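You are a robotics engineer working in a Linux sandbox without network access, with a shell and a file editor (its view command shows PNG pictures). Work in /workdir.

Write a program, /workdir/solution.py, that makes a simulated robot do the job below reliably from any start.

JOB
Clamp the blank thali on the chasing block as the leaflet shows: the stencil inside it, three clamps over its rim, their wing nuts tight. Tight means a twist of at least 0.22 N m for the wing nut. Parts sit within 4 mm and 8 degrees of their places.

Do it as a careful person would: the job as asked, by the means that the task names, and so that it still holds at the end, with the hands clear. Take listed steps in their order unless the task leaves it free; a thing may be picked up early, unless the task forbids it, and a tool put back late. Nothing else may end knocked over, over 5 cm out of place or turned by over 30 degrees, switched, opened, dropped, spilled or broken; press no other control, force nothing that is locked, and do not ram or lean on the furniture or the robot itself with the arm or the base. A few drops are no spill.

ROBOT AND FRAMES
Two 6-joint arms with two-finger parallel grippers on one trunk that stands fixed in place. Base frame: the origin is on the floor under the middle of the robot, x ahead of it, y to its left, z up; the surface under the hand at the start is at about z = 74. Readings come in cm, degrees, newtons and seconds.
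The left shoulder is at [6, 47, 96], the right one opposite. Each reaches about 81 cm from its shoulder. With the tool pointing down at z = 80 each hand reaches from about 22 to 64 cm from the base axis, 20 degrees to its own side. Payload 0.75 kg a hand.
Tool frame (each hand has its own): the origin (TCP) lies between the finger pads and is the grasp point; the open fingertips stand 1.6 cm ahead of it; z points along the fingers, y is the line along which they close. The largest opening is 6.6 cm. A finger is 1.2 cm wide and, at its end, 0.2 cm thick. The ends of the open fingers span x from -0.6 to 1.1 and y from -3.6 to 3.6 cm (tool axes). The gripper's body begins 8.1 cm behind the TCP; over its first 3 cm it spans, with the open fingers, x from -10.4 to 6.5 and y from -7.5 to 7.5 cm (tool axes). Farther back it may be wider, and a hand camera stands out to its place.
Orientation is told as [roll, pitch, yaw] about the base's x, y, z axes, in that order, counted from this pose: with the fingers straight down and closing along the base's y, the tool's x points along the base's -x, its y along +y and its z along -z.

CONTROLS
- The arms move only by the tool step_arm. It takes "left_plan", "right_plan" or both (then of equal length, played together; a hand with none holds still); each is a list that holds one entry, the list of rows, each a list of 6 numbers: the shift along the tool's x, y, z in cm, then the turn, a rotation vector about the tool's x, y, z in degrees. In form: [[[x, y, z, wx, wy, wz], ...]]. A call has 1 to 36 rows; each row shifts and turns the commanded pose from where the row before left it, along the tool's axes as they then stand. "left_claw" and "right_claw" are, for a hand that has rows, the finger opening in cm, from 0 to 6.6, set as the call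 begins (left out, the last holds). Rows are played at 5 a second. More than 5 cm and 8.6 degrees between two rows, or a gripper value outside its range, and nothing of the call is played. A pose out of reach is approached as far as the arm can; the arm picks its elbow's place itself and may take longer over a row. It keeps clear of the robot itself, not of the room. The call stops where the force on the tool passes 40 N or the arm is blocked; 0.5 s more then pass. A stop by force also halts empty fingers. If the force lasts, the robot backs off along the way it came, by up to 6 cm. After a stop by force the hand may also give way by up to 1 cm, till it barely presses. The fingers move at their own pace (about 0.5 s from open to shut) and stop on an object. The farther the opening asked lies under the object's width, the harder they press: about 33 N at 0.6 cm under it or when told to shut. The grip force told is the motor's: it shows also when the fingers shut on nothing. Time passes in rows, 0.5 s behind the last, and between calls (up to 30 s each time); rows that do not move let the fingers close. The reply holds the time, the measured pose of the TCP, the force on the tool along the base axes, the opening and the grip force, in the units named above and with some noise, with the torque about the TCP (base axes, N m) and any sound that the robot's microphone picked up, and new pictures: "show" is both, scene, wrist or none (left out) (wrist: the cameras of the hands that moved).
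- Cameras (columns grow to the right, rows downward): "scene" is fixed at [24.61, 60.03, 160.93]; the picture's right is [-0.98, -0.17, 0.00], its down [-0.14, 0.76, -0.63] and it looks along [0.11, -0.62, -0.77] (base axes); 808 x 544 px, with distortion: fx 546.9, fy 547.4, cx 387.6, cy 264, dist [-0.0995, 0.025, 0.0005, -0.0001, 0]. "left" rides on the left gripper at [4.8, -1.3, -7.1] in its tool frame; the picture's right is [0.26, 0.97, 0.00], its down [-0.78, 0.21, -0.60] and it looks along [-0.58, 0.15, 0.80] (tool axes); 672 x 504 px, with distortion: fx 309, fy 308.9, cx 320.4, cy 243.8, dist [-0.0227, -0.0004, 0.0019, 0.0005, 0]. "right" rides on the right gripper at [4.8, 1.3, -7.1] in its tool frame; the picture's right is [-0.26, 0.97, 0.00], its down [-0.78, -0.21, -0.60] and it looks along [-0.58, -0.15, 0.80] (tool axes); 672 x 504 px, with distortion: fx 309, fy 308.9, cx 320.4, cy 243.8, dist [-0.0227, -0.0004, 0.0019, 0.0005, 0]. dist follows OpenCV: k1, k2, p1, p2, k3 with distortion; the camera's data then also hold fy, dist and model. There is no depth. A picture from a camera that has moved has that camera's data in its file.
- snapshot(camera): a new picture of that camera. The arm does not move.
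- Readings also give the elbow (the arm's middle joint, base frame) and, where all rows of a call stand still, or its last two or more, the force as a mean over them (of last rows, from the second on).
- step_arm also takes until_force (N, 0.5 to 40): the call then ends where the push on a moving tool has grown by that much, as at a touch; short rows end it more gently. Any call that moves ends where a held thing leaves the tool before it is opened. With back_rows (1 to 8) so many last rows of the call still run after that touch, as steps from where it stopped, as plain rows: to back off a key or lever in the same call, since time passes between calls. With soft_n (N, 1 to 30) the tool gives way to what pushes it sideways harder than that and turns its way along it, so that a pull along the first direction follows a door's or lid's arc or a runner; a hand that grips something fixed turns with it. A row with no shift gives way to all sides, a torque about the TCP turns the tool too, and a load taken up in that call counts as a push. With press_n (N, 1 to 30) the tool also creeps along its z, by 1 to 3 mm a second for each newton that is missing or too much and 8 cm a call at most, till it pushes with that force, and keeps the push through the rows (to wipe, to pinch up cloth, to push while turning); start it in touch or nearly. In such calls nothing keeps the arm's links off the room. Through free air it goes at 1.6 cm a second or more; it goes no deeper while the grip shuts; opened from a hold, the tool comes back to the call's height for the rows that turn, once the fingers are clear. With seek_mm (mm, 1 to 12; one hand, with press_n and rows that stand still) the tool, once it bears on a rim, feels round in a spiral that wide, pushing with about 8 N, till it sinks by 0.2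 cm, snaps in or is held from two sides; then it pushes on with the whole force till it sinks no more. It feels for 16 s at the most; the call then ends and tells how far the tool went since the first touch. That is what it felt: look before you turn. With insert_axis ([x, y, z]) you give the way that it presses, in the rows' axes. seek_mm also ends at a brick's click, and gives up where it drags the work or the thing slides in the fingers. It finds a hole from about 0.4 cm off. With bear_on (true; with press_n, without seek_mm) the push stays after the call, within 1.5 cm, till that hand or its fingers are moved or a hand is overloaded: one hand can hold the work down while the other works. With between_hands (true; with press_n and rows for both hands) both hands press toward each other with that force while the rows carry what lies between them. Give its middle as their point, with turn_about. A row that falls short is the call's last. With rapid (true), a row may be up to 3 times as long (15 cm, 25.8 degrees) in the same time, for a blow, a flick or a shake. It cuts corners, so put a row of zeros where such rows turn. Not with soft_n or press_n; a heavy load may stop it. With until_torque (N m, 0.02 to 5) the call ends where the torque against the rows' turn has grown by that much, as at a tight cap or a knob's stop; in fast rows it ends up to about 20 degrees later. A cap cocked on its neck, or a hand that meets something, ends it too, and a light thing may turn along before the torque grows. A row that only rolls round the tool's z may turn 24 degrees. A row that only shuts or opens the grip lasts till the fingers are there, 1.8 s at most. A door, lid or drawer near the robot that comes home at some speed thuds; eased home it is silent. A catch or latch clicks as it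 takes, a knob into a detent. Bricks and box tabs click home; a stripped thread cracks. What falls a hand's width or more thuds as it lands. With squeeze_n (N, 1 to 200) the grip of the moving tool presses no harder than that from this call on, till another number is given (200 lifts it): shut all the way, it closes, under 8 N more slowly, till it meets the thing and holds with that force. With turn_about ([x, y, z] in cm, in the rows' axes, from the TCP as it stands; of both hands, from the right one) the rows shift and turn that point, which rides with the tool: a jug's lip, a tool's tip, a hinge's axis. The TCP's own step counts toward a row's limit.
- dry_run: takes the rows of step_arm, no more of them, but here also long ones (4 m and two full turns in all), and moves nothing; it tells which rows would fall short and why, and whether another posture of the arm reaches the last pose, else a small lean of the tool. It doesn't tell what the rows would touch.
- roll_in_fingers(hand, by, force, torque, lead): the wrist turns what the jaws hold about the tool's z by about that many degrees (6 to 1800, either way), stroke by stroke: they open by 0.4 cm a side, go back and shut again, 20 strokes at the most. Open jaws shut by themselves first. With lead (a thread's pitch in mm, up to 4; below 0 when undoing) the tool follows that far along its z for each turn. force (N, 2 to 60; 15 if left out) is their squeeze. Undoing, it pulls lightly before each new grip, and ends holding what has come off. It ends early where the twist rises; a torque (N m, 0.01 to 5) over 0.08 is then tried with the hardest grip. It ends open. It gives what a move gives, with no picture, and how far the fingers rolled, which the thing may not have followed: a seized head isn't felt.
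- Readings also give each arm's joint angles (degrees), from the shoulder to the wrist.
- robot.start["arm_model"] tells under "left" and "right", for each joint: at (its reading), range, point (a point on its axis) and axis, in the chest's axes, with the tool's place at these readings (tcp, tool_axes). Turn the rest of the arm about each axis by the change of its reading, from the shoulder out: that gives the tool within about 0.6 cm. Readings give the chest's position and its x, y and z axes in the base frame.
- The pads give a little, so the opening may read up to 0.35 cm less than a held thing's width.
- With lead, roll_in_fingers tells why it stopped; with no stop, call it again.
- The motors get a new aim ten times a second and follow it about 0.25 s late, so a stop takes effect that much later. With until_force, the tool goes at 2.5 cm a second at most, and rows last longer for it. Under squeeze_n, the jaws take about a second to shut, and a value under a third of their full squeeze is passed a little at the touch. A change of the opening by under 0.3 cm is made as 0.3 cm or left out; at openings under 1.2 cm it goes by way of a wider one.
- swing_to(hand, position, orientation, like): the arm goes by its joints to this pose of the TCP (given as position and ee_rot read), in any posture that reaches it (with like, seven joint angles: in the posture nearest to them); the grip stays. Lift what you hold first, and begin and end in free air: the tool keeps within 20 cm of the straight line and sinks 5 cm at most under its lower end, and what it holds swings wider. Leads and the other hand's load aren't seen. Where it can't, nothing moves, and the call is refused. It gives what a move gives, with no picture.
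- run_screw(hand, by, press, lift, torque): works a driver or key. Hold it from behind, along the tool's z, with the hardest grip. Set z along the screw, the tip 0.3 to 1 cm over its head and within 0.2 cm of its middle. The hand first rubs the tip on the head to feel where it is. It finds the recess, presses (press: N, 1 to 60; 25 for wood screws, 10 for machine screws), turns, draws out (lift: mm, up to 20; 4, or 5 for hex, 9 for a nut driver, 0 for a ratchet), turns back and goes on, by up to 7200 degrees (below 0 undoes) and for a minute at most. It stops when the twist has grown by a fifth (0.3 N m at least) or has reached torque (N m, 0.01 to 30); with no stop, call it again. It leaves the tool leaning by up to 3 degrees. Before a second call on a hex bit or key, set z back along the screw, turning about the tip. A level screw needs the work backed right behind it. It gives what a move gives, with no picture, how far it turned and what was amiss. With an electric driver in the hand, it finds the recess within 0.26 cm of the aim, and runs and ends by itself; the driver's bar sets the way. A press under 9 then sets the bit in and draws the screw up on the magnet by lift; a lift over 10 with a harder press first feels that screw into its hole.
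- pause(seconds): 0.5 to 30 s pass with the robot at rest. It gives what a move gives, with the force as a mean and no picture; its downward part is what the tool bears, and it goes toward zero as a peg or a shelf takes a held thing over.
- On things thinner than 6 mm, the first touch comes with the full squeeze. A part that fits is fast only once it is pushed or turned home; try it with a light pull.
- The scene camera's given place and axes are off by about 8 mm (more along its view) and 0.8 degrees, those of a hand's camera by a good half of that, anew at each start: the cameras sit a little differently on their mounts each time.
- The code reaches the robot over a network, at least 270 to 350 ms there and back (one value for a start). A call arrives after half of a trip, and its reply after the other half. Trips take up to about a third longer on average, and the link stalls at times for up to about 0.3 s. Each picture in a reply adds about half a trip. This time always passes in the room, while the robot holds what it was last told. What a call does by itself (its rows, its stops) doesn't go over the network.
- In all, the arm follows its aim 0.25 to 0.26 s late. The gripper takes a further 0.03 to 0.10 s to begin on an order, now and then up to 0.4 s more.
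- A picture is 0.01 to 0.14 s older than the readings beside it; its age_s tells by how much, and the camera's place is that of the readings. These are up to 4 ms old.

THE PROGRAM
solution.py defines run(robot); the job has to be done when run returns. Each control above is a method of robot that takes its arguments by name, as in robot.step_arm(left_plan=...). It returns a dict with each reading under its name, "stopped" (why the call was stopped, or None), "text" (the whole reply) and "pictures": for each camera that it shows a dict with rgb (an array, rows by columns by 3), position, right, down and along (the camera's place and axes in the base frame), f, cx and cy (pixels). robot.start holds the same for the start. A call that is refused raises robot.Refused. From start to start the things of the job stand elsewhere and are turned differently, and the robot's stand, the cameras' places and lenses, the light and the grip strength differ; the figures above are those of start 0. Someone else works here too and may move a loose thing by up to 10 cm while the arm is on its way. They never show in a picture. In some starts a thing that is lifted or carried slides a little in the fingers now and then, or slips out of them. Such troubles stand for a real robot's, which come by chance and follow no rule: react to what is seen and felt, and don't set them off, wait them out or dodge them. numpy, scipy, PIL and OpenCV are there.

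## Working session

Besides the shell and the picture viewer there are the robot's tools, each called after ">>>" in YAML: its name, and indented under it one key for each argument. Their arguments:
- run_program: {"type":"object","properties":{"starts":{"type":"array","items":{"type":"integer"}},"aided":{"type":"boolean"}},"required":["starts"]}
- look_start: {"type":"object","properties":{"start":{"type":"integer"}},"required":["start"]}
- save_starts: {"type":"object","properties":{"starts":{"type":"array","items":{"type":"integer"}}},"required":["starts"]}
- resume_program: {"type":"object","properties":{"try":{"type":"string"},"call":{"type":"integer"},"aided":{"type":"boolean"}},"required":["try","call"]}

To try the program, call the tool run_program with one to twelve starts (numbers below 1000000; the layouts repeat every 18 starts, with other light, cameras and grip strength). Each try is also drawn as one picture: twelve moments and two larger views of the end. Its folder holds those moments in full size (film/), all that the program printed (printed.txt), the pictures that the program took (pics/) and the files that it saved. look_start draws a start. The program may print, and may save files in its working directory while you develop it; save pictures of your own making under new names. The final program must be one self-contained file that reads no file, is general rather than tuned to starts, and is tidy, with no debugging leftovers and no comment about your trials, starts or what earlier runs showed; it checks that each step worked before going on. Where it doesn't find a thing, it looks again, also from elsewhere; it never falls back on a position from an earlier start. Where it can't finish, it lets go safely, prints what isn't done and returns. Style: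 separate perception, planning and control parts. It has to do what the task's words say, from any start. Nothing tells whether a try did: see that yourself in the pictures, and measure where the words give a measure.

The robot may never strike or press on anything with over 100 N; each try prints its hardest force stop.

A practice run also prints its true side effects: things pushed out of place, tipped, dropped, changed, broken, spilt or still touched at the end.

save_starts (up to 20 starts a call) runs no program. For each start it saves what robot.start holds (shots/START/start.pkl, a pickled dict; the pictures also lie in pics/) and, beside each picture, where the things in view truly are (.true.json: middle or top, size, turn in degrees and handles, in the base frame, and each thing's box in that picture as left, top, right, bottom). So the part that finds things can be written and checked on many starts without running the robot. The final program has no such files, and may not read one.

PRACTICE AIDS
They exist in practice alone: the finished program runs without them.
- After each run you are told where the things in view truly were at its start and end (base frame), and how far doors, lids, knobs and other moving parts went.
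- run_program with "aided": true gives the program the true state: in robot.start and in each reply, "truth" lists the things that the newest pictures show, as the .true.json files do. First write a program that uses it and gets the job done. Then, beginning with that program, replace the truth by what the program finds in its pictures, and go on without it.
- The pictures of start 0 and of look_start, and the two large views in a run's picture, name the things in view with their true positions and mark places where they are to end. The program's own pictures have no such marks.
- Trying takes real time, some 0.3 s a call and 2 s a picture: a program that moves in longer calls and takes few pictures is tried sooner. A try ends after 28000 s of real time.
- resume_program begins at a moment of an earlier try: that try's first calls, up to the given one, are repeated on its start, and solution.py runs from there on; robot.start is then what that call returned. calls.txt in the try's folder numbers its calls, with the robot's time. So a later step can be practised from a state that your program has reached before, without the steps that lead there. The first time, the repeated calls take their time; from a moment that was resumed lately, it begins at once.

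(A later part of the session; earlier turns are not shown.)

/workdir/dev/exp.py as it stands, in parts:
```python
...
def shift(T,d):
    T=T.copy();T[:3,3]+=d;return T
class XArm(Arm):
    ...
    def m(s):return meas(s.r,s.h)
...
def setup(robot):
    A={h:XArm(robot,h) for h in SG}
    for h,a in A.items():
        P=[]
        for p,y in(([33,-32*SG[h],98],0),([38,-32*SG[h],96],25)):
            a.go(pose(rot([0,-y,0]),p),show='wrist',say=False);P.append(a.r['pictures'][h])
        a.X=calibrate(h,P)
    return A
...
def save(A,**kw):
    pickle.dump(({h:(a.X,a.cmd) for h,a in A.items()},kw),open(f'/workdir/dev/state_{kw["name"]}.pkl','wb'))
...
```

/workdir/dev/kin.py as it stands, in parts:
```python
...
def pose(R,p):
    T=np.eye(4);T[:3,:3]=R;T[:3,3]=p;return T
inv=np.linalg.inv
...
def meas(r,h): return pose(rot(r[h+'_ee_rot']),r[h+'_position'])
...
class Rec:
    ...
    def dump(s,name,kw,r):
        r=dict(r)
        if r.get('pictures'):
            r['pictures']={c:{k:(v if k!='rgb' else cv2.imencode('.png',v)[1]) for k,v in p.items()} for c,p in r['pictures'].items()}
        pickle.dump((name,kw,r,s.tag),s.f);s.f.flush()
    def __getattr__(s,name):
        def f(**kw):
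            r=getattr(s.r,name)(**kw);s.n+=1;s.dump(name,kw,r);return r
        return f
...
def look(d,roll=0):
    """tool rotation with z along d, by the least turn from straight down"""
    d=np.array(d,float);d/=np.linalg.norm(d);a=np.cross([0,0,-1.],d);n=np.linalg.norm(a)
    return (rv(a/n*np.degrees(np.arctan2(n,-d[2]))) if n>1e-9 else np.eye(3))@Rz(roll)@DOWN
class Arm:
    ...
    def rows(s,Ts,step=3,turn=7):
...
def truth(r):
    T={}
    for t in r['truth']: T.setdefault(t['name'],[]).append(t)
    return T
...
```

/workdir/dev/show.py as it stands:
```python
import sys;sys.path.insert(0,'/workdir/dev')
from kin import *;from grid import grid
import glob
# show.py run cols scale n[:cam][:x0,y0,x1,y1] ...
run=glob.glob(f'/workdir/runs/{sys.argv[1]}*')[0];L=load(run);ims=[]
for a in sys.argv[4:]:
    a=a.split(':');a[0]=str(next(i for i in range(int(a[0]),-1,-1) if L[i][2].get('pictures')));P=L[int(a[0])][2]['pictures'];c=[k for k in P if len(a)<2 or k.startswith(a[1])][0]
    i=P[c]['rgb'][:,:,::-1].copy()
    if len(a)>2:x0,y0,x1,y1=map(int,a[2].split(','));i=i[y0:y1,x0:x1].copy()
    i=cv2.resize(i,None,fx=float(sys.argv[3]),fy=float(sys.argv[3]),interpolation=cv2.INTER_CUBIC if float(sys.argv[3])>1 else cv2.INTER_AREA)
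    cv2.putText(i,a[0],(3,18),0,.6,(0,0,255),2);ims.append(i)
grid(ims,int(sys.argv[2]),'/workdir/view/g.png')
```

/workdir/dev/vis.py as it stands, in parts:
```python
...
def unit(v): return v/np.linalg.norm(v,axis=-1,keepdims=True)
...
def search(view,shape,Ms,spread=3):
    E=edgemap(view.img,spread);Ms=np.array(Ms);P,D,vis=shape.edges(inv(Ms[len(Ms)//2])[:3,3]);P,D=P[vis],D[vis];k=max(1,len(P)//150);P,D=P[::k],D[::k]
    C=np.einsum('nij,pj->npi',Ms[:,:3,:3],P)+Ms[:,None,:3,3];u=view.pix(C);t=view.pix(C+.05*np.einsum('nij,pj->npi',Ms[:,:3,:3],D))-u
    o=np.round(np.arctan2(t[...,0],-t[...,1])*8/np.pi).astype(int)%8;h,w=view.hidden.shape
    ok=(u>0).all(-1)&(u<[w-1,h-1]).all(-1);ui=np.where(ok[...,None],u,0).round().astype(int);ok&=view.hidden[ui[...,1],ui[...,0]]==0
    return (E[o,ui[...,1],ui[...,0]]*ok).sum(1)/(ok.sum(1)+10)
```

View /workdir/view/g.png

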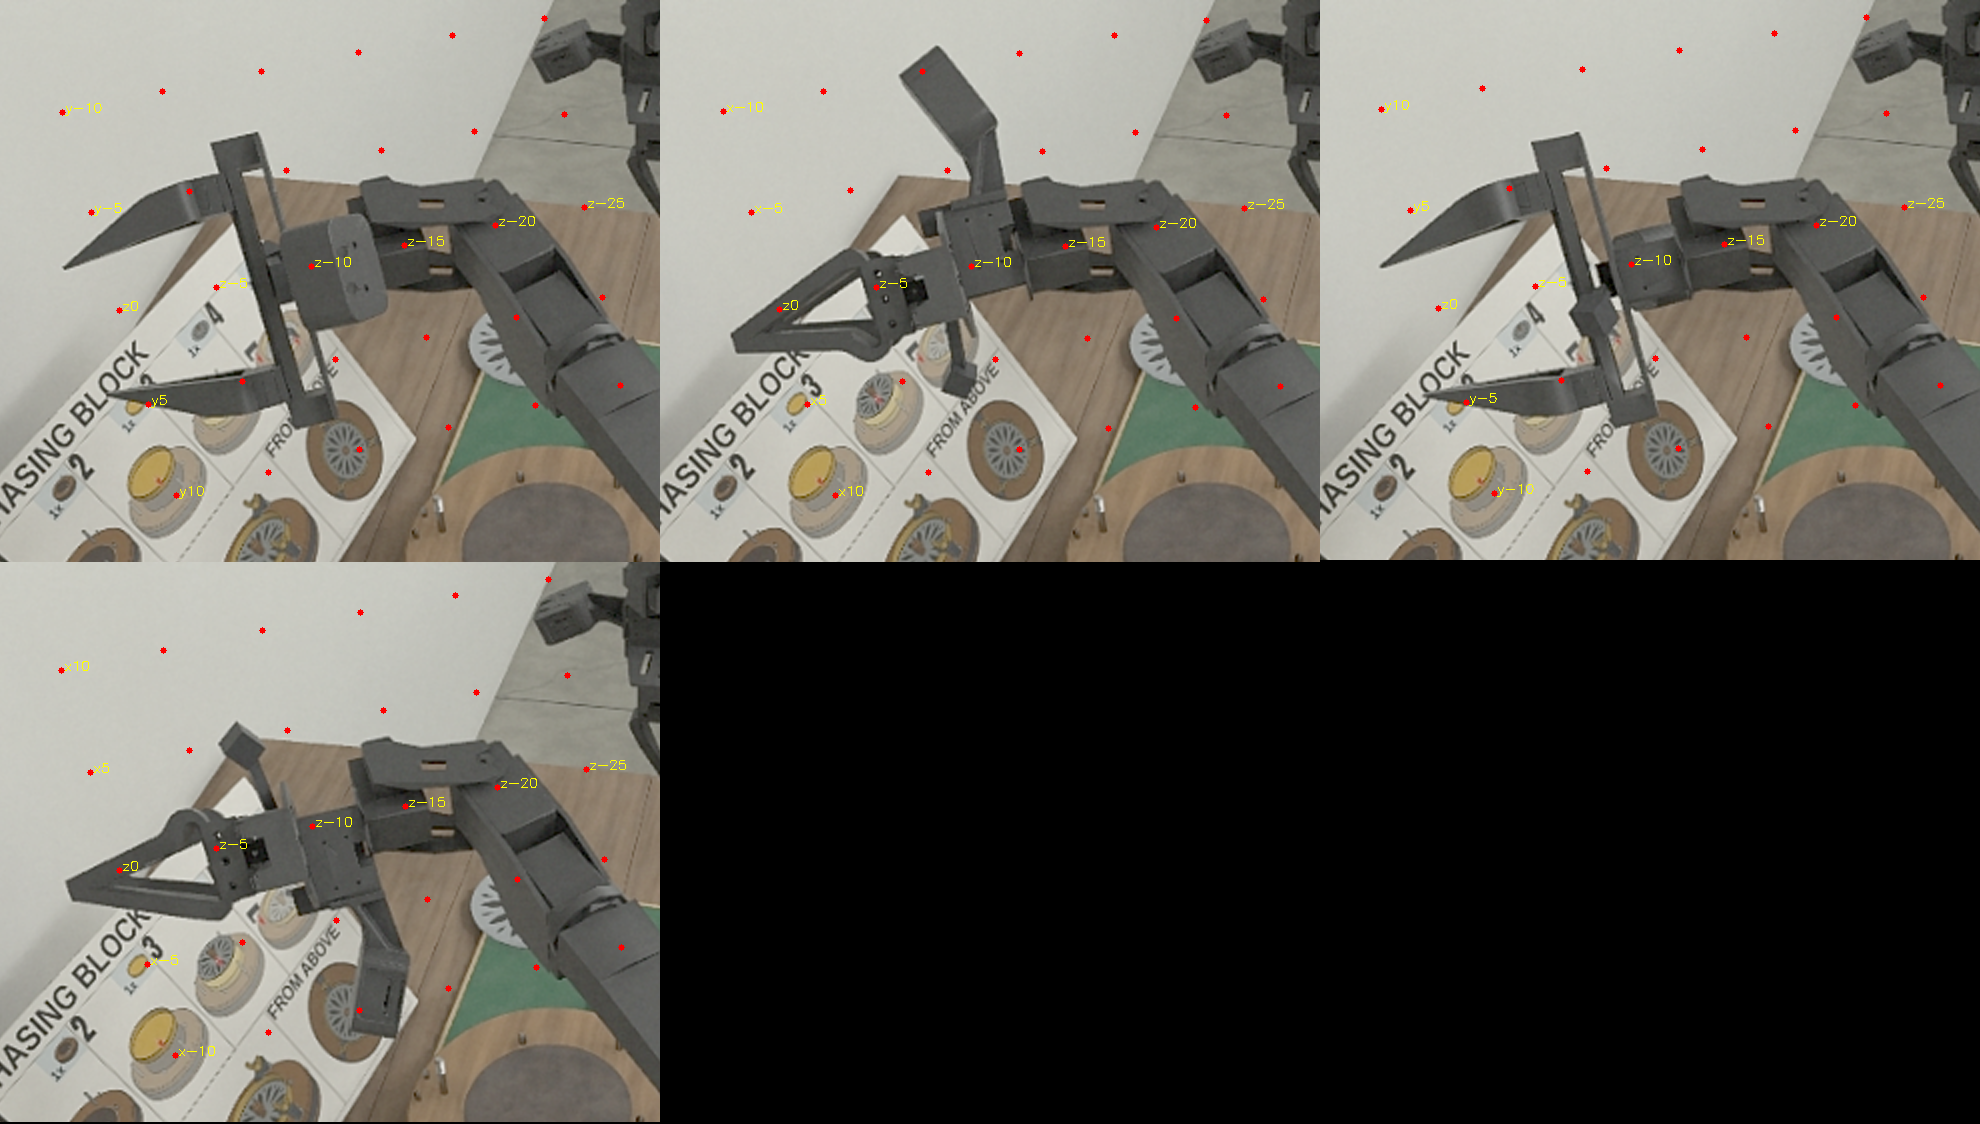

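```bash
cd /workdir; cat > solution.py <<'E'
import sys,re;sys.path.insert(0,'/workdir/dev')
from exp import *
def run(robot):
    robot=Rec(robot);A=setup(robot);save(A,name='c%d'%int(robot.start['left_position'][0]*100))
    pickle.dump({h:a.X for h,a in A.items()},open('X.pkl','wb'))
    def probe(a,R,p0,p1):
        T0,T1=pose(R,p0),pose(R,p1);rows=a.rows([shift(T0,[0,0,100-p0[2]]),T0,T1],300,600)
        t=robot.dry_run(**{a.h+'_plan':[rows]})['text'];m=re.search(r'row (\d): ([^;]*); short by ([\d.]+) cm and ([\d.]+)',t)
        if m: print(a.h[0],R[:,0],R[:,2],p0,m.group(1),m.group(2)[-12:],np.array(p1)-unit(np.array(p1)-p0)*float(m.group(3)),m.group(4))
        else: print(a.h[0],p0,p1,t[:60])
    for h in SG:
        s=SG[h];a=A[h]
        for x,y in((10,-15),(14,-15),(17,-15),(19,-15),(21,-15),(17,0),(17,-25)): probe(a,look([0,0,-1],0),[x,y*s,95],[x,y*s,72])
        for y in(-5,-20,-30,-40):
          for yaw in(0,-90*s): probe(a,look([0,0,-1],yaw),[30,y*s,76],[12,y*s,76])
        probe(a,look([-.6,0,-1],0),[30,-20*s,76],[12,-20*s,76]);probe(a,look([-.6,0,-1],0),[30,-20*s,79],[12,-20*s,79])
    T=truth(robot.start)
    for h,n in(('left','blank brass thali'),('right','leaf stencil')):
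        a=A[h];c=np.array(T[n][0]['centre']);s=SG[h]
        for d,yaw,z in(([-8,0,0],0,12),([-6,-6*s,0],40*s,8),([-8,0,0],0,4.5),([-2,-9*s,0],80*s,5),([-14,-3*s,0],10*s,6),([0,0,0],0,5)):
            P=pose(look([.1,0,-1],yaw),c+d+[0,0,z])
            if ik(h,P) is not None:a.go(P,show='wrist',say=False)
        a.go(pose(DOWN,[35,-30*s,98]),say=False)
E
```

```text
(no output)
```

>>> run_program:
  starts: [14,3]
  aided: true

```text
start 14: the program ran to its end; ended at 60 s after 52 calls; force stops 0; side effects: none; picture: runs/013_start14/film.png
truly, at the start (base frame, cm): chasing block middle [42.3, -6.6, 79.9], turned -90.0 degrees; blank brass thali middle [45.3, 28.5, 76.2], turned -101.0 degrees; leaf stencil middle [47.5, -31.6, 76.9], turned -90.0 degrees; step clamp middle [24.9, -33.0, 75.0], turned -109.0 degrees; step clamp middle [32.1, -28.2, 76.8], turned 0.0 degrees; step clamp middle [36.4, -37.7, 75.8], turned -90.0 degrees; wing nut middle [24.8, 18.7, 75.2], turned 54.0 degrees; wing nut middle [29.3, 30.6, 75.0], turned -32.0 degrees; wing nut middle [25.2, 10.4, 74.8], turned 85.0 degrees; chasing set board middle [41.8, -6.6, 76.2], turned -90.0 degrees; chasing block leaflet middle [70.5, -2.1, 87.3], turned -90.0 degrees
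truly, at the end (base frame, cm): chasing block middle [42.3, -6.6, 79.9], turned -90.0 degrees; blank brass thali middle [45.3, 28.5, 76.2], turned -101.0 degrees; leaf stencil middle [47.5, -31.6, 76.9], turned -90.0 degrees; step clamp middle [24.9, -33.0, 75.0], turned -109.0 degrees; step clamp middle [32.1, -28.2, 76.8], turned 0.0 degrees; step clamp middle [36.4, -37.7, 75.8], turned -90.0 degrees; wing nut middle [24.8, 18.7, 75.2], turned 54.0 degrees; wing nut middle [29.3, 30.6, 75.0], turned -32.0 degrees; wing nut middle [25.2, 10.4, 74.8], turned 85.0 degrees; chasing set board middle [41.8, -6.6, 76.2], turned -90.0 degrees
5] 3 robot's body [19.  15.  81.8] 0.0
l [-1.  0.  0.] [ 0.  0. -1.] [21, 15, 95] 3 robot's body [21. 15. 76.] 0.0
l [-1.  0.  0.] [ 0.  0. -1.] [17, 0, 95] 3 robot's body [17.   0.  84.5] 0.0
l [-1.  0.  0.] [ 0.  0. -1.] [17, 25, 95] 3 robot's body [17. 25. 85.] 0.0
l [-1.  0.  0.] [ 0.  0. -1.] [30, 5, 76] 3 robot's body [20.5  5.  76. ] 0.0
l [-0. -1.  0.] [ 0.  0. -1.] [30, 5, 76] 3 robot's body [23.4  5.  76. ] 0.0
l [-1.  0.  0.] [ 0.  0. -1.] [30, 20, 76] 3 robot's body [23.1 20.  76. ] 0.0
l [-0. -1.  0.] [ 0.  0. -1.] [30, 20, 76] 3 robot's body [23.4 20.  76. ] 0.0
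l [-1.  0.  0.] [ 0.  0. -1.] [30, 30, 76] 3 robot's body [23.3 30.  76. ] 0.0
l [-0. -1.  0.] [ 0.  0. -1.] [30, 30, 76] 3 robot's body [23.4 30.  76. ] 0.0
l [-1.  0.  0.] [ 0.  0. -1.] [30, 40, 76] 3 robot's body [23.4 40.  76. ] 0.0
l [-0. -1.  0.] [ 0.  0. -1.] [30, 40, 76] 3 robot's body [23.7 40.  76. ] 0.0
l [-0.86  0.    0.51] [-0.51  0.   -0.86] [30, 20, 76] 3 robot's body [18.7 20.  76. ] 0.0
l [-0.86  0.    0.51] [-0.51  0.   -0.86] [30, 20, 79] 3 robot's body [19.2 20.  79. ] 0.0
r [-1.  0.  0.] [ 0.  0. -1.] [10, -15, 95] 3 robot's body [ 10.  -15.   85.1] 0.0
r [-1.  0.  0.] [ 0.  0. -1.] [14, -15, 95] 3 robot's body [ 14. -15.  85.] 0.0
r [-1.  0.  0.] [ 0.  0. -1.] [17, -15, 95] 3 robot's body [ 17.  -15.   84.9] 0.0
r [-1.  0.  0.] [ 0.  0. -1.] [19, -15, 95] 3 robot's body [ 19.  -15.   81.5] 0.0
r [-1.  0.  0.] [ 0.  0. -1.] [21, -15, 95] 3 robot's body [ 21.  -15.   76.3] 0.0
r [-1.  0.  0.] [ 0.  0. -1.] [17, 0, 95] 3 robot's body [17.   0.  84.8] 0.0
r [-1.  0.  0.] [ 0.  0. -1.] [17, -25, 95] 3 robot's body [ 17.  -25.   85.1] 0.0
r [-1.  0.  0.] [ 0.  0. -1.] [30, -5, 76] 3 robot's body [20.4 -5.  76. ] 0.0
r [-0.  1.  0.] [ 0.  0. -1.] [30, -5, 76] 3 robot's body [23.4 -5.  76. ] 0.0
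r [-1.  0.  0.] [ 0.  0. -1.] [30, -20, 76] 3 robot's body [ 23.1 -20.   76. ] 0.0
r [-0.  1.  0.] [ 0.  0. -1.] [30, -20, 76] 3 robot's body [ 23.4 -20.   76. ] 0.0
r [-1.  0.  0.] [ 0.  0. -1.] [30, -30, 76] 3 robot's body [ 23.3 -30.   76. ] 0.0
r [-0.  1.  0.] [ 0.  0. -1.] [30, -30, 76] 3 robot's body [ 23.4 -30.   76. ] 0.0
r [-1.  0.  0.] [ 0.  0. -1.] [30, -40, 76] 3 robot's body [ 23.3 -40.   76. ] 0.0
r [-0.  1.  0.] [ 0.  0. -1.] [30, -40, 76] 3 robot's body [ 23.7 -40.   76. ] 0.0
r [-0.86  0.    0.51] [-0.51  0.   -0.86] [30, -20, 76] 3 robot's body [ 18.4 -20.   76. ] 0.0
r [-0.86  0.    0.51] [-0.51  0.   -0.86] [30, -20, 79] 3 robot's body [ 19.1 -20.   79. ] 0.0

start 3: the program ran to its end; ended at 61 s after 52 calls; force stops 0; side effects: none; picture: runs/013_start3/film.png
truly, at the start (base frame, cm): chasing block middle [52.1, -5.4, 79.9], turned -90.0 degrees; blank brass thali middle [56.1, 20.1, 76.2], turned -90.0 degrees; leaf stencil middle [57.4, -30.4, 76.9], turned -90.0 degrees; step clamp middle [48.0, -44.8, 75.0], turned 30.0 degrees; step clamp middle [36.1, -34.0, 75.1], turned 148.0 degrees; step clamp middle [38.7, -23.5, 76.8], turned 145.0 degrees; wing nut middle [35.7, 21.2, 75.0], turned 128.0 degrees; wing nut middle [43.8, 19.6, 75.9], turned 118.0 degrees; wing nut middle [35.3, 29.4, 75.0], turned -173.0 degrees; chasing set board middle [51.6, -5.4, 76.2], turned -90.0 degrees
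truly, at the end (base frame, cm): chasing block middle [52.1, -5.4, 79.9], turned -90.0 degrees; blank brass thali middle [56.1, 20.1, 76.2], turned -90.0 degrees; leaf stencil middle [57.4, -30.4, 76.9], turned -90.0 degrees; step clamp middle [48.0, -44.8, 75.0], turned 30.0 degrees; step clamp middle [36.1, -34.0, 75.1], turned 148.0 degrees; step clamp middle [38.7, -23.5, 76.8], turned 145.0 degrees; wing nut middle [35.7, 21.2, 75.0], turned 128.0 degrees; wing nut middle [35.3, 29.4, 75.0], turned -173.0 degrees; chasing set board middle [51.6, -5.4, 76.2], turned -90.0 degrees
obot's body [19.  15.  81.6] 0.0
l [-1.  0.  0.] [ 0.  0. -1.] [21, 15, 95] 3 robot's body [21.  15.  76.2] 0.0
l [-1.  0.  0.] [ 0.  0. -1.] [17, 0, 95] 3 robot's body [17.   0.  84.6] 0.0
l [-1.  0.  0.] [ 0.  0. -1.] [17, 25, 95] 3 robot's body [17.  25.  85.1] 0.0
l [-1.  0.  0.] [ 0.  0. -1.] [30, 5, 76] 3 robot's body [20.5  5.  76. ] 0.0
l [-0. -1.  0.] [ 0.  0. -1.] [30, 5, 76] 3 robot's body [23.6  5.  76. ] 0.0
l [-1.  0.  0.] [ 0.  0. -1.] [30, 20, 76] 3 robot's body [23.1 20.  76. ] 0.0
l [-0. -1.  0.] [ 0.  0. -1.] [30, 20, 76] 3 robot's body [23.6 20.  76. ] 0.0
l [-1.  0.  0.] [ 0.  0. -1.] [30, 30, 76] 3 robot's body [23.3 30.  76. ] 0.0
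l [-0. -1.  0.] [ 0.  0. -1.] [30, 30, 76] 3 robot's body [23.6 30.  76. ] 0.0
l [-1.  0.  0.] [ 0.  0. -1.] [30, 40, 76] 3 robot's body [23.4 40.  76. ] 0.0
l [-0. -1.  0.] [ 0.  0. -1.] [30, 40, 76] 3 robot's body [24.8 40.  76. ] 0.0
l [-0.86  0.    0.51] [-0.51  0.   -0.86] [30, 20, 76] 3 robot's body [18.6 20.  76. ] 0.0
l [-0.86  0.    0.51] [-0.51  0.   -0.86] [30, 20, 79] 3 robot's body [19.1 20.  79. ] 0.0
r [-1.  0.  0.] [ 0.  0. -1.] [10, -15, 95] 3 robot's body [ 10.  -15.   85.1] 0.0
r [-1.  0.  0.] [ 0.  0. -1.] [14, -15, 95] 3 robot's body [ 14.  -15.   85.1] 0.0
r [-1.  0.  0.] [ 0.  0. -1.] [17, -15, 95] 3 robot's body [ 17.  -15.   84.9] 0.0
r [-1.  0.  0.] [ 0.  0. -1.] [19, -15, 95] 3 robot's body [ 19.  -15.   81.3] 0.0
r [-1.  0.  0.] [ 0.  0. -1.] [21, -15, 95] 3 robot's body [ 21.  -15.   76.3] 0.0
r [-1.  0.  0.] [ 0.  0. -1.] [17, 0, 95] 3 robot's body [17.   0.  84.8] 0.0
r [-1.  0.  0.] [ 0.  0. -1.] [17, -25, 95] 3 robot's body [ 17.  -25.   85.1] 0.0
r [-1.  0.  0.] [ 0.  0. -1.] [30, -5, 76] 3 robot's body [23. -5. 76.] 0.0
r [-0.  1.  0.] [ 0.  0. -1.] [30, -5, 76] 3 robot's body [23.4 -5.  76. ] 0.0
r [-1.  0.  0.] [ 0.  0. -1.] [30, -20, 76] 3 robot's body [ 23.1 -20.   76. ] 0.0
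r [-0.  1.  0.] [ 0.  0. -1.] [30, -20, 76] 3 robot's body [ 23.4 -20.   76. ] 0.0
r [-1.  0.  0.] [ 0.  0. -1.] [30, -30, 76] 3 robot's body [ 23.3 -30.   76. ] 0.0
r [-0.  1.  0.] [ 0.  0. -1.] [30, -30, 76] 3 robot's body [ 23.4 -30.   76. ] 0.0
r [-1.  0.  0.] [ 0.  0. -1.] [30, -40, 76] 3 robot's body [ 23.3 -40.   76. ] 0.0
r [-0.  1.  0.] [ 0.  0. -1.] [30, -40, 76] 3 robot's body [ 24.8 -40.   76. ] 0.0
r [-0.86  0.    0.51] [-0.51  0.   -0.86] [30, -20, 76] 3 robot's body [ 18.4 -20.   76. ] 0.0
r [-0.86  0.    0.51] [-0.51  0.   -0.86] [30, -20, 79] 3 robot's body [ 19.1 -20.   79. ] 0.0
```

```bash
cd /workdir; python3 dev/show.py 013_start14 3 0.95 21 22 23 24 25 47 48 49 51
```

```text
(no output)
```

View /workdir/view/g.png

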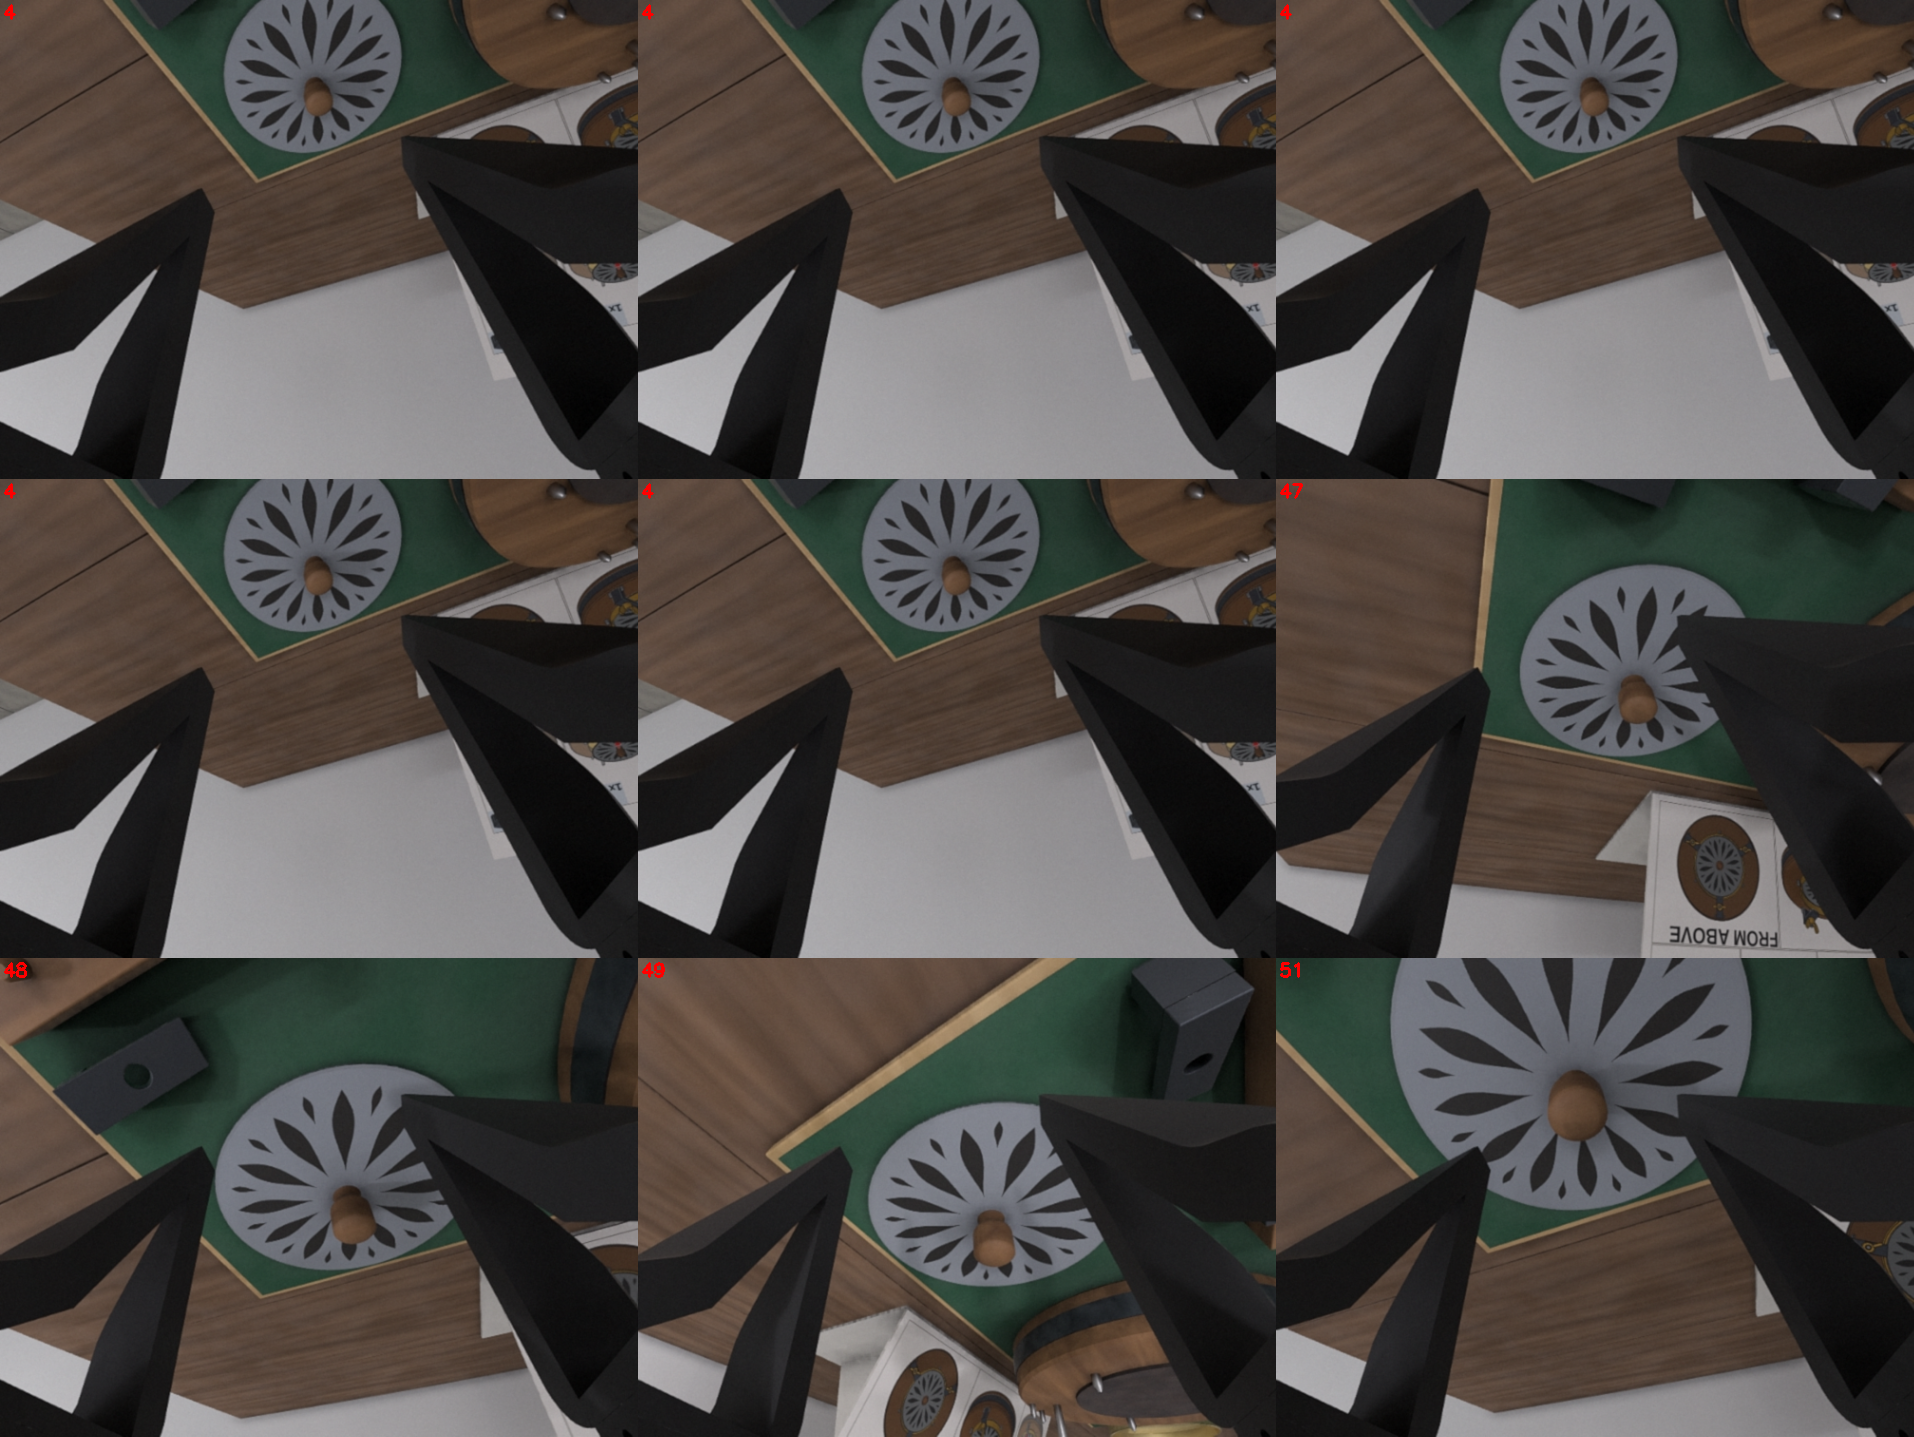

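```bash
cd /workdir; python3 dev/show.py 013_start14 2 0.9 40 41 42 43
```

```text
(no output)
```

View /workdir/view/g.png

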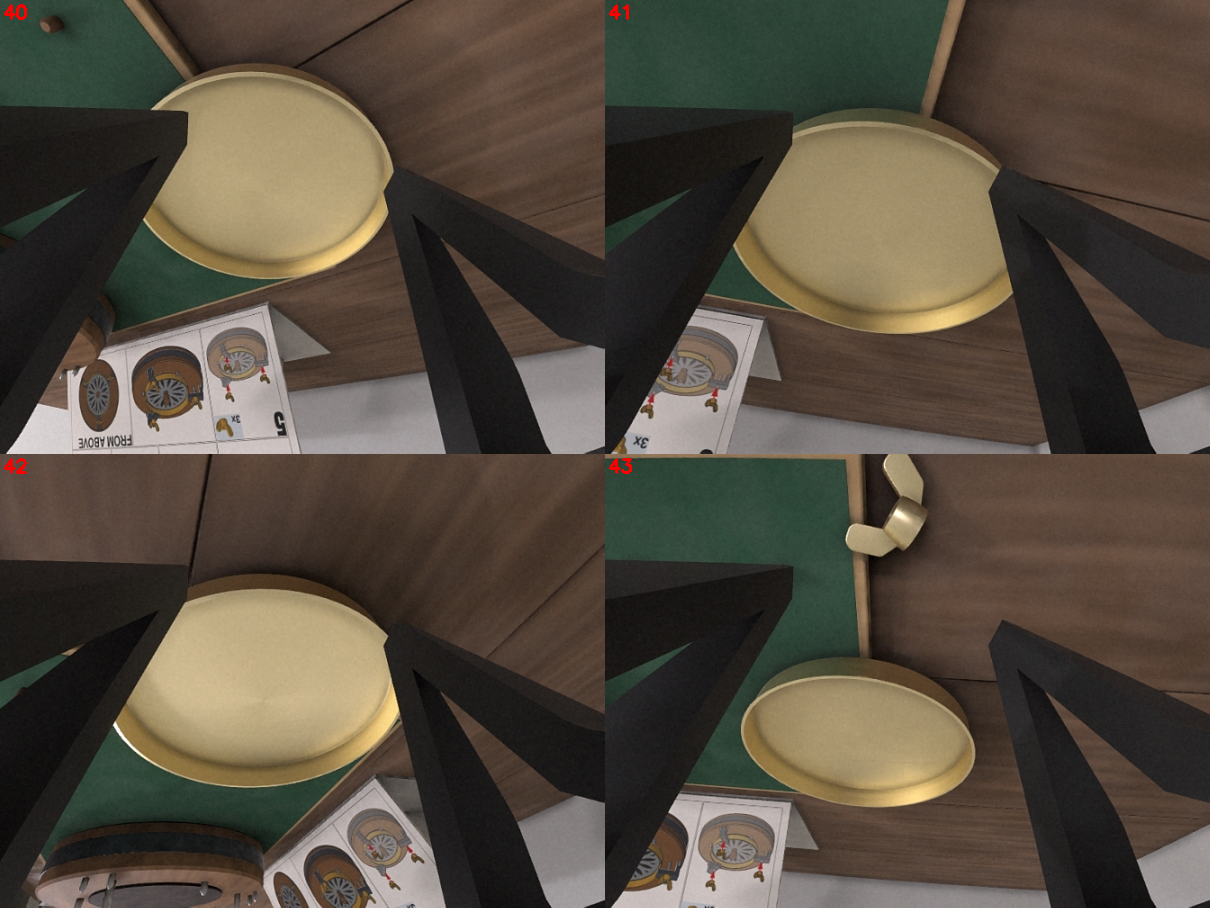

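```bash
mkdir -p /workdir/src; cd /workdir; cat > src/a_head.py <<'E'
"""Clamp the thali on the chasing block: thali, stencil, three clamps, three wing nuts.

The hand cameras find every part by fitting its edges. The block serves as a turntable: both
hands turn it so that each stud comes within reach. Lengths are in cm, angles in degrees.
"""
from dataclasses import dataclass, field
from functools import cached_property

import cv2
import numpy as np
from numpy.linalg import inv, norm
from scipy.spatial import ConvexHull
from scipy.spatial.transform import Rotation


class Trouble(Exception):
    """A step did not work out; the caller may look again and retry."""
E
cat > src/b_geometry.py <<'E'
# ======================================================================================
# Geometry and kinematics (poses are 4 x 4 matrices; most functions also take stacks)
# ======================================================================================

def rot(axis, degrees):
    a = np.radians(degrees)
    i, j = {'x': (1, 2), 'y': (2, 0), 'z': (0, 1)}[axis]
    T = np.zeros(np.shape(a) + (4, 4)) + np.eye(4)
    T[..., i, i] = T[..., j, j] = np.cos(a)
    T[..., j, i], T[..., i, j] = np.sin(a), -np.sin(a)
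    return T


def shift(x=0., y=0., z=0.):
    p = np.stack(np.broadcast_arrays(x, y, z), -1)
    T = np.zeros(p.shape[:-1] + (4, 4)) + np.eye(4)
    T[..., :3, 3] = p
    return T


def frame(R, p):
    T = shift(*np.moveaxis(np.asarray(p, float), -1, 0)) + np.zeros(np.shape(R)[:-2] + (4, 4))
    T[..., :3, :3] = R
    return T


def twist(x):
    """Pose from a shift and a rotation vector."""
    x = np.asarray(x, float)
    return frame(Rotation.from_rotvec(x[..., 3:], degrees=True).as_matrix(), x[..., :3])


def untwist(T):
    return np.concatenate([T[..., :3, 3], Rotation.from_matrix(T[..., :3, :3]).as_rotvec(degrees=True)], -1)


def apply(T, points):
    return points @ np.swapaxes(T[..., :3, :3], -1, -2) + T[..., None, :3, 3]


def spot(T, point=(0, 0, 0)):
    return T[..., :3, :3] @ np.asarray(point, float) + T[..., :3, 3]


def unit(v):
    return v / np.maximum(norm(v, axis=-1, keepdims=True), 1e-9)


def wrap(angle, period=360):
    return (angle + period / 2) % period - period / 2


def bearing(v):
    return np.degrees(np.arctan2(v[..., 1], v[..., 0]))


def yaw(T):
    return bearing(T[..., :2, 0])


def arccos(c):
    return np.degrees(np.arccos(np.clip(c, -1, 1)))


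def tilt(T):
    return arccos(T[..., 2, 2])


def swing(a, b):
    """The least turn that takes direction a to direction b."""
    a, b = unit(np.asarray(a, float)), unit(np.asarray(b, float))
    v = unit(np.cross(a, b)) * arccos((a * b).sum(-1))[..., None]
    return twist(np.concatenate([0 * v, v], -1))


def grid(*axes):
    return [a.ravel() for a in np.meshgrid(*axes, indexing='ij')]


def span(limit, step):
    n = round(limit / step)
    return np.arange(-n, n + 1) * step


def jacobian(f, x, h=1e-3):
    y = f(x)
    return y, np.stack([(f(x + h * e) - y) / h for e in np.eye(len(x))], -1)


UP = np.array([0., 0, 1])
DOWN = rot('y', 180)
SIDES = ('left', 'right')
SHOULDER = {'left': np.array([6., 47, 96]), 'right': np.array([6., -47, 96])}
ELBOW_OFFSET, LINK, HAND_LENGTH = 5.955, 30., 19.98


def forward(side, q):
    a = np.moveaxis(q, -1, 0)
    return (shift(*SHOULDER[side]) @ rot('z', a[0]) @ rot('y', a[1]) @ shift(ELBOW_OFFSET, 0, LINK)
            @ rot('y', a[2]) @ shift(z=LINK) @ rot('z', a[3]) @ rot('y', a[4]) @ rot('z', a[5])
            @ shift(z=HAND_LENGTH))


def inverse(side, T):
    """Elbow-up joint angles; a pose out of reach gives a stretched elbow."""
    wrist = spot(T, (0, 0, -HAND_LENGTH)) - SHOULDER[side]
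    upper, skew = np.hypot(ELBOW_OFFSET, LINK), np.degrees(np.arctan2(ELBOW_OFFSET, LINK))
    bend = np.radians(arccos(((wrist ** 2).sum(-1) - upper ** 2 - LINK ** 2) / (2 * upper * LINK)))
    waist, elbow = bearing(wrist), np.degrees(bend) + skew
    shoulder = arccos(unit(wrist)[..., 2]) - skew - np.degrees(
        np.arctan2(LINK * np.sin(bend), upper + LINK * np.cos(bend)))
    W = rot('y', -shoulder - elbow) @ rot('z', -waist) @ T
    return np.stack([waist, shoulder, elbow, bearing(W[..., :2, 2]), tilt(W),
                     np.degrees(np.arctan2(W[..., 2, 1], -W[..., 2, 0]))], -1)
E
cat > src/c_models.py <<'E'
# ======================================================================================
# Models of the things and of the hand
# ======================================================================================

def ring(r, z, n, x=0., y=0.):
    a = np.arange(n) * 2 * np.pi / n
    return np.c_[x + r * np.cos(a), y + r * np.sin(a), np.full(n, z)]


def corners(xs, ys, zs):
    return np.stack(grid(xs, ys, zs), -1).astype(float)


class Shape:
    """Edges to look for in pictures, and convex solids that hide things and must not be hit."""

    def __init__(self, step=1.):
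        self.step, self.solids, self.cones = step, [], []
        self.points, self.tangents = np.zeros((0, 3)), np.zeros((0, 3))

    def add(self, points, tangents):
        self.points, self.tangents = np.r_[self.points, points], np.r_[self.tangents, unit(tangents)]

    def line(self, *knots):
        for a, b in zip(np.array(knots, float), np.array(knots[1:], float)):
            n = max(1, round(norm(b - a) / self.step))
            self.add(a + (np.arange(n)[:, None] + .5) / n * (b - a), np.tile(b - a, (n, 1)))

    def circle(self, r, z, x=0., y=0.):
        p = ring(r, z, max(10, int(2 * np.pi * r / self.step)), x, y)
        self.add(p, np.cross(UP, p - (x, y, z)))

    def solid(self, vertices):
        self.solids.append(np.array(vertices, float))
        return self

    def cone(self, r0, z0, r1, z1, x=0., y=0., marks=0, sides=12):
        """A round solid whose outline is looked for at so many heights."""
        self.cones += [(x, y, r0 + t * (r1 - r0), z0 + t * (z1 - z0), (r1 - r0) / (z1 - z0))
                       for t in (np.arange(marks) + .5) / max(marks, 1)]
        self.solid(np.r_[ring(r0, z0, sides, x, y), ring(r1, z1, sides, x, y)])

    @cached_property
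    def faces(self):
        return [np.unique(ConvexHull(v).equations.round(4), axis=0) for v in self.solids]

    @cached_property
    def vertices(self):
        return np.concatenate(self.solids)

    @cached_property
    def middle(self):
        return (self.vertices.min(0) + self.vertices.max(0)) / 2

    def hides(self, eye, points):
        planes = np.concatenate(self.faces)
        starts = np.cumsum([0] + [len(f) for f in self.faces[:-1]])
        rate = (eye - points) @ planes[:, :3].T
        t = -(points @ planes[:, :3].T + planes[:, 3] + .02) / np.where(np.abs(rate) < 1e-9, 1e-9, rate)
        enter = np.maximum.reduceat(np.where(rate < 0, t, 0), starts, 1)
        leave = np.minimum.reduceat(np.where(rate >= 0, t, 1), starts, 1)
        return (np.maximum(enter, 0) < np.minimum(leave, 1)).any(1)

    def edges(self, eye):
        """The edge points that show from the eye, and their directions."""
        points, tangents = [self.points], [self.tangents]
        if self.cones:
            x, y, r, z, slope = np.array(self.cones).T
            toward = eye[:2] - np.c_[x, y]
            half = arccos((r + slope * (eye[2] - z)) / norm(toward, axis=1))
            for a in np.radians([bearing(toward) - half, bearing(toward) + half]):
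                points.append(np.c_[x + r * np.cos(a), y + r * np.sin(a), z])
                tangents.append(unit(np.c_[slope * np.cos(a), slope * np.sin(a), np.ones(len(a))]))
        points, tangents = np.concatenate(points), np.concatenate(tangents)
        shown = ~self.hides(eye, points)
        return points[shown], tangents[shown]

    def distance(self, points, horizon=7.):
        """Signed distance from the solids, up to the horizon."""
        result = np.full(len(points), horizon)

        def within(vertices, p):
            return ((p > vertices.min(0) - horizon) & (p < vertices.max(0) + horizon)).all(1)

        near = np.flatnonzero(within(self.vertices, points))
        for vertices, planes in zip(self.solids, self.faces):
            i = near[within(vertices, points[near])]
            result[i] = np.minimum(result[i], (points[i] @ planes[:, :3].T + planes[:, 3]).max(1))
        return result


TABLE_HEIGHT, BOARD_HEIGHT = 74., 1.2
BLOCK_RADIUS, BLOCK_TOP, PAD_TOP = 13.5, 4.5, 4.8
STUD_CIRCLE, STUD_TOP, CLAMP_TOP = 10.29, 9.4, 7.7
STUDS = rot('z', np.array([0, 120, 240])) @ shift(STUD_CIRCLE)
THALI_RADIUS, THALI_WALL, THALI_HEIGHT, THALI_FLOOR = 8.5, .2, 2., .2
STENCIL_RADIUS, KNOB_RADIUS, KNOB_TOP = 7.95, 1.1, 3.4
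CLAMP_NOSE, CLAMP_HEEL, CLAMP_HEIGHT, CLAMP_BAR = -2.6, 2.7, 3.2, .9
WING = np.array([(.83, .26), (1.68, .7), (2.09, 1.75), (2.11, 2.04), (1.93, 2.29), (1.56, 2.41),
                 (1.17, 2.3), (.7, 1.24)])
THREAD_PITCH = .125
FINGER_TIP, FINGER_MIDDLE, OPEN = 1.6, .25, 6.6


def block_shape(studs=True):
    s = Shape(.6)
    for r, z in ((BLOCK_RADIUS, BLOCK_TOP - .29), (8., PAD_TOP), (BLOCK_RADIUS, 3.), (BLOCK_RADIUS, 1.)):
        s.circle(r, z)
    s.cone(BLOCK_RADIUS, 0, BLOCK_RADIUS, BLOCK_TOP - .29, sides=48)
    s.cone(BLOCK_RADIUS, BLOCK_TOP - .29, BLOCK_RADIUS - .29, BLOCK_TOP, sides=48)
    for stud in STUDS if studs else ():
        x, y, _ = spot(stud)
        s.cone(.39, BLOCK_TOP, .39, STUD_TOP - .08, x, y, marks=20)
        s.circle(.32, STUD_TOP, x, y)
        for place, height in (((2.2, 1.4, 0), 1.), ((2.2, -1.4, 0), 1.), ((-5.785, 7.803, 0), .8)):
            s.cone(.29, BLOCK_TOP, .29, BLOCK_TOP + height, *spot(stud, place)[:2], marks=4, sides=8)
    return s


def board_shape():
    """The felt board with its frame, the clamps' rack and the pegs; x points away from the robot."""
    s = Shape(.6)
    for x, y, z in ((14.3, 35.3, 0), (15, 36, 0), (15, 36, -BOARD_HEIGHT)):
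        s.line((x, y, z), (-x, y, z), (-x, -y, z), (x, -y, z), (x, y, z))
    s.solid(corners((-15, 15), (-36, 36), (-BOARD_HEIGHT, 0)))
    return s


def thali_shape():
    s = Shape(.35)
    inner = THALI_RADIUS - THALI_WALL
    for r, z in ((THALI_RADIUS, THALI_HEIGHT), (inner, THALI_HEIGHT), (THALI_RADIUS, .15)):
        s.circle(r, z)
    s.cone(inner, 0, inner, THALI_FLOOR, sides=24)
    wall = np.stack([ring(r, z, 24) for r in (inner + .07, THALI_RADIUS) for z in (0, THALI_HEIGHT)], 1)
    for k in range(24):
        s.solid(np.r_[wall[k - 1], wall[k]])
    return s


def stencil_shape():
    s = Shape(.4)
    s.circle(STENCIL_RADIUS, .15)
    s.cone(STENCIL_RADIUS, 0, STENCIL_RADIUS, .15, sides=24)
    s.cone(KNOB_RADIUS, 1.2, KNOB_RADIUS, KNOB_TOP - .6, marks=6)
    s.cone(KNOB_RADIUS, KNOB_TOP - .6, .5, KNOB_TOP)
    return s


def clamp_shape():
    s = Shape(.2)
    under, inner = CLAMP_HEIGHT - CLAMP_BAR, CLAMP_HEEL - 1
    outline = [(CLAMP_NOSE, CLAMP_HEIGHT), (CLAMP_HEEL, CLAMP_HEIGHT), (CLAMP_HEEL, 0), (inner, 0),
               (inner, under), (CLAMP_NOSE, under)]
    for y in (-1, 1):
        s.line(*[(x, y, z) for x, z in outline + outline[:1]])
    for x, z in outline:
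        s.line((x, -1, z), (x, 1, z))
    s.circle(.46, CLAMP_HEIGHT)
    s.circle(.46, under)
    s.solid(corners((CLAMP_NOSE, CLAMP_HEEL), (-1, 1), (under, CLAMP_HEIGHT)))
    return s.solid(corners((inner, CLAMP_HEEL), (-1, 1), (0, CLAMP_HEIGHT)))


def nut_shape():
    s = Shape(.16)
    for r, z in ((.95, 0), (.82, 1.2), (.415, 0), (.415, 1.2)):
        s.circle(r, z)
    s.cone(.95, 0, .82, 1.2, marks=7, sides=16)
    for sign in (-1, 1):
        faces = [[(sign * x, y, z) for x, z in WING] for y in (-.175, .175)]
        s.line(*faces[0])
        s.line(*faces[1])
        s.solid(faces[0] + faces[1])
    return s


def finger_point(gap, sign, x, y, z):
    """A point of one finger: x from its middle line, y outward from its pad."""
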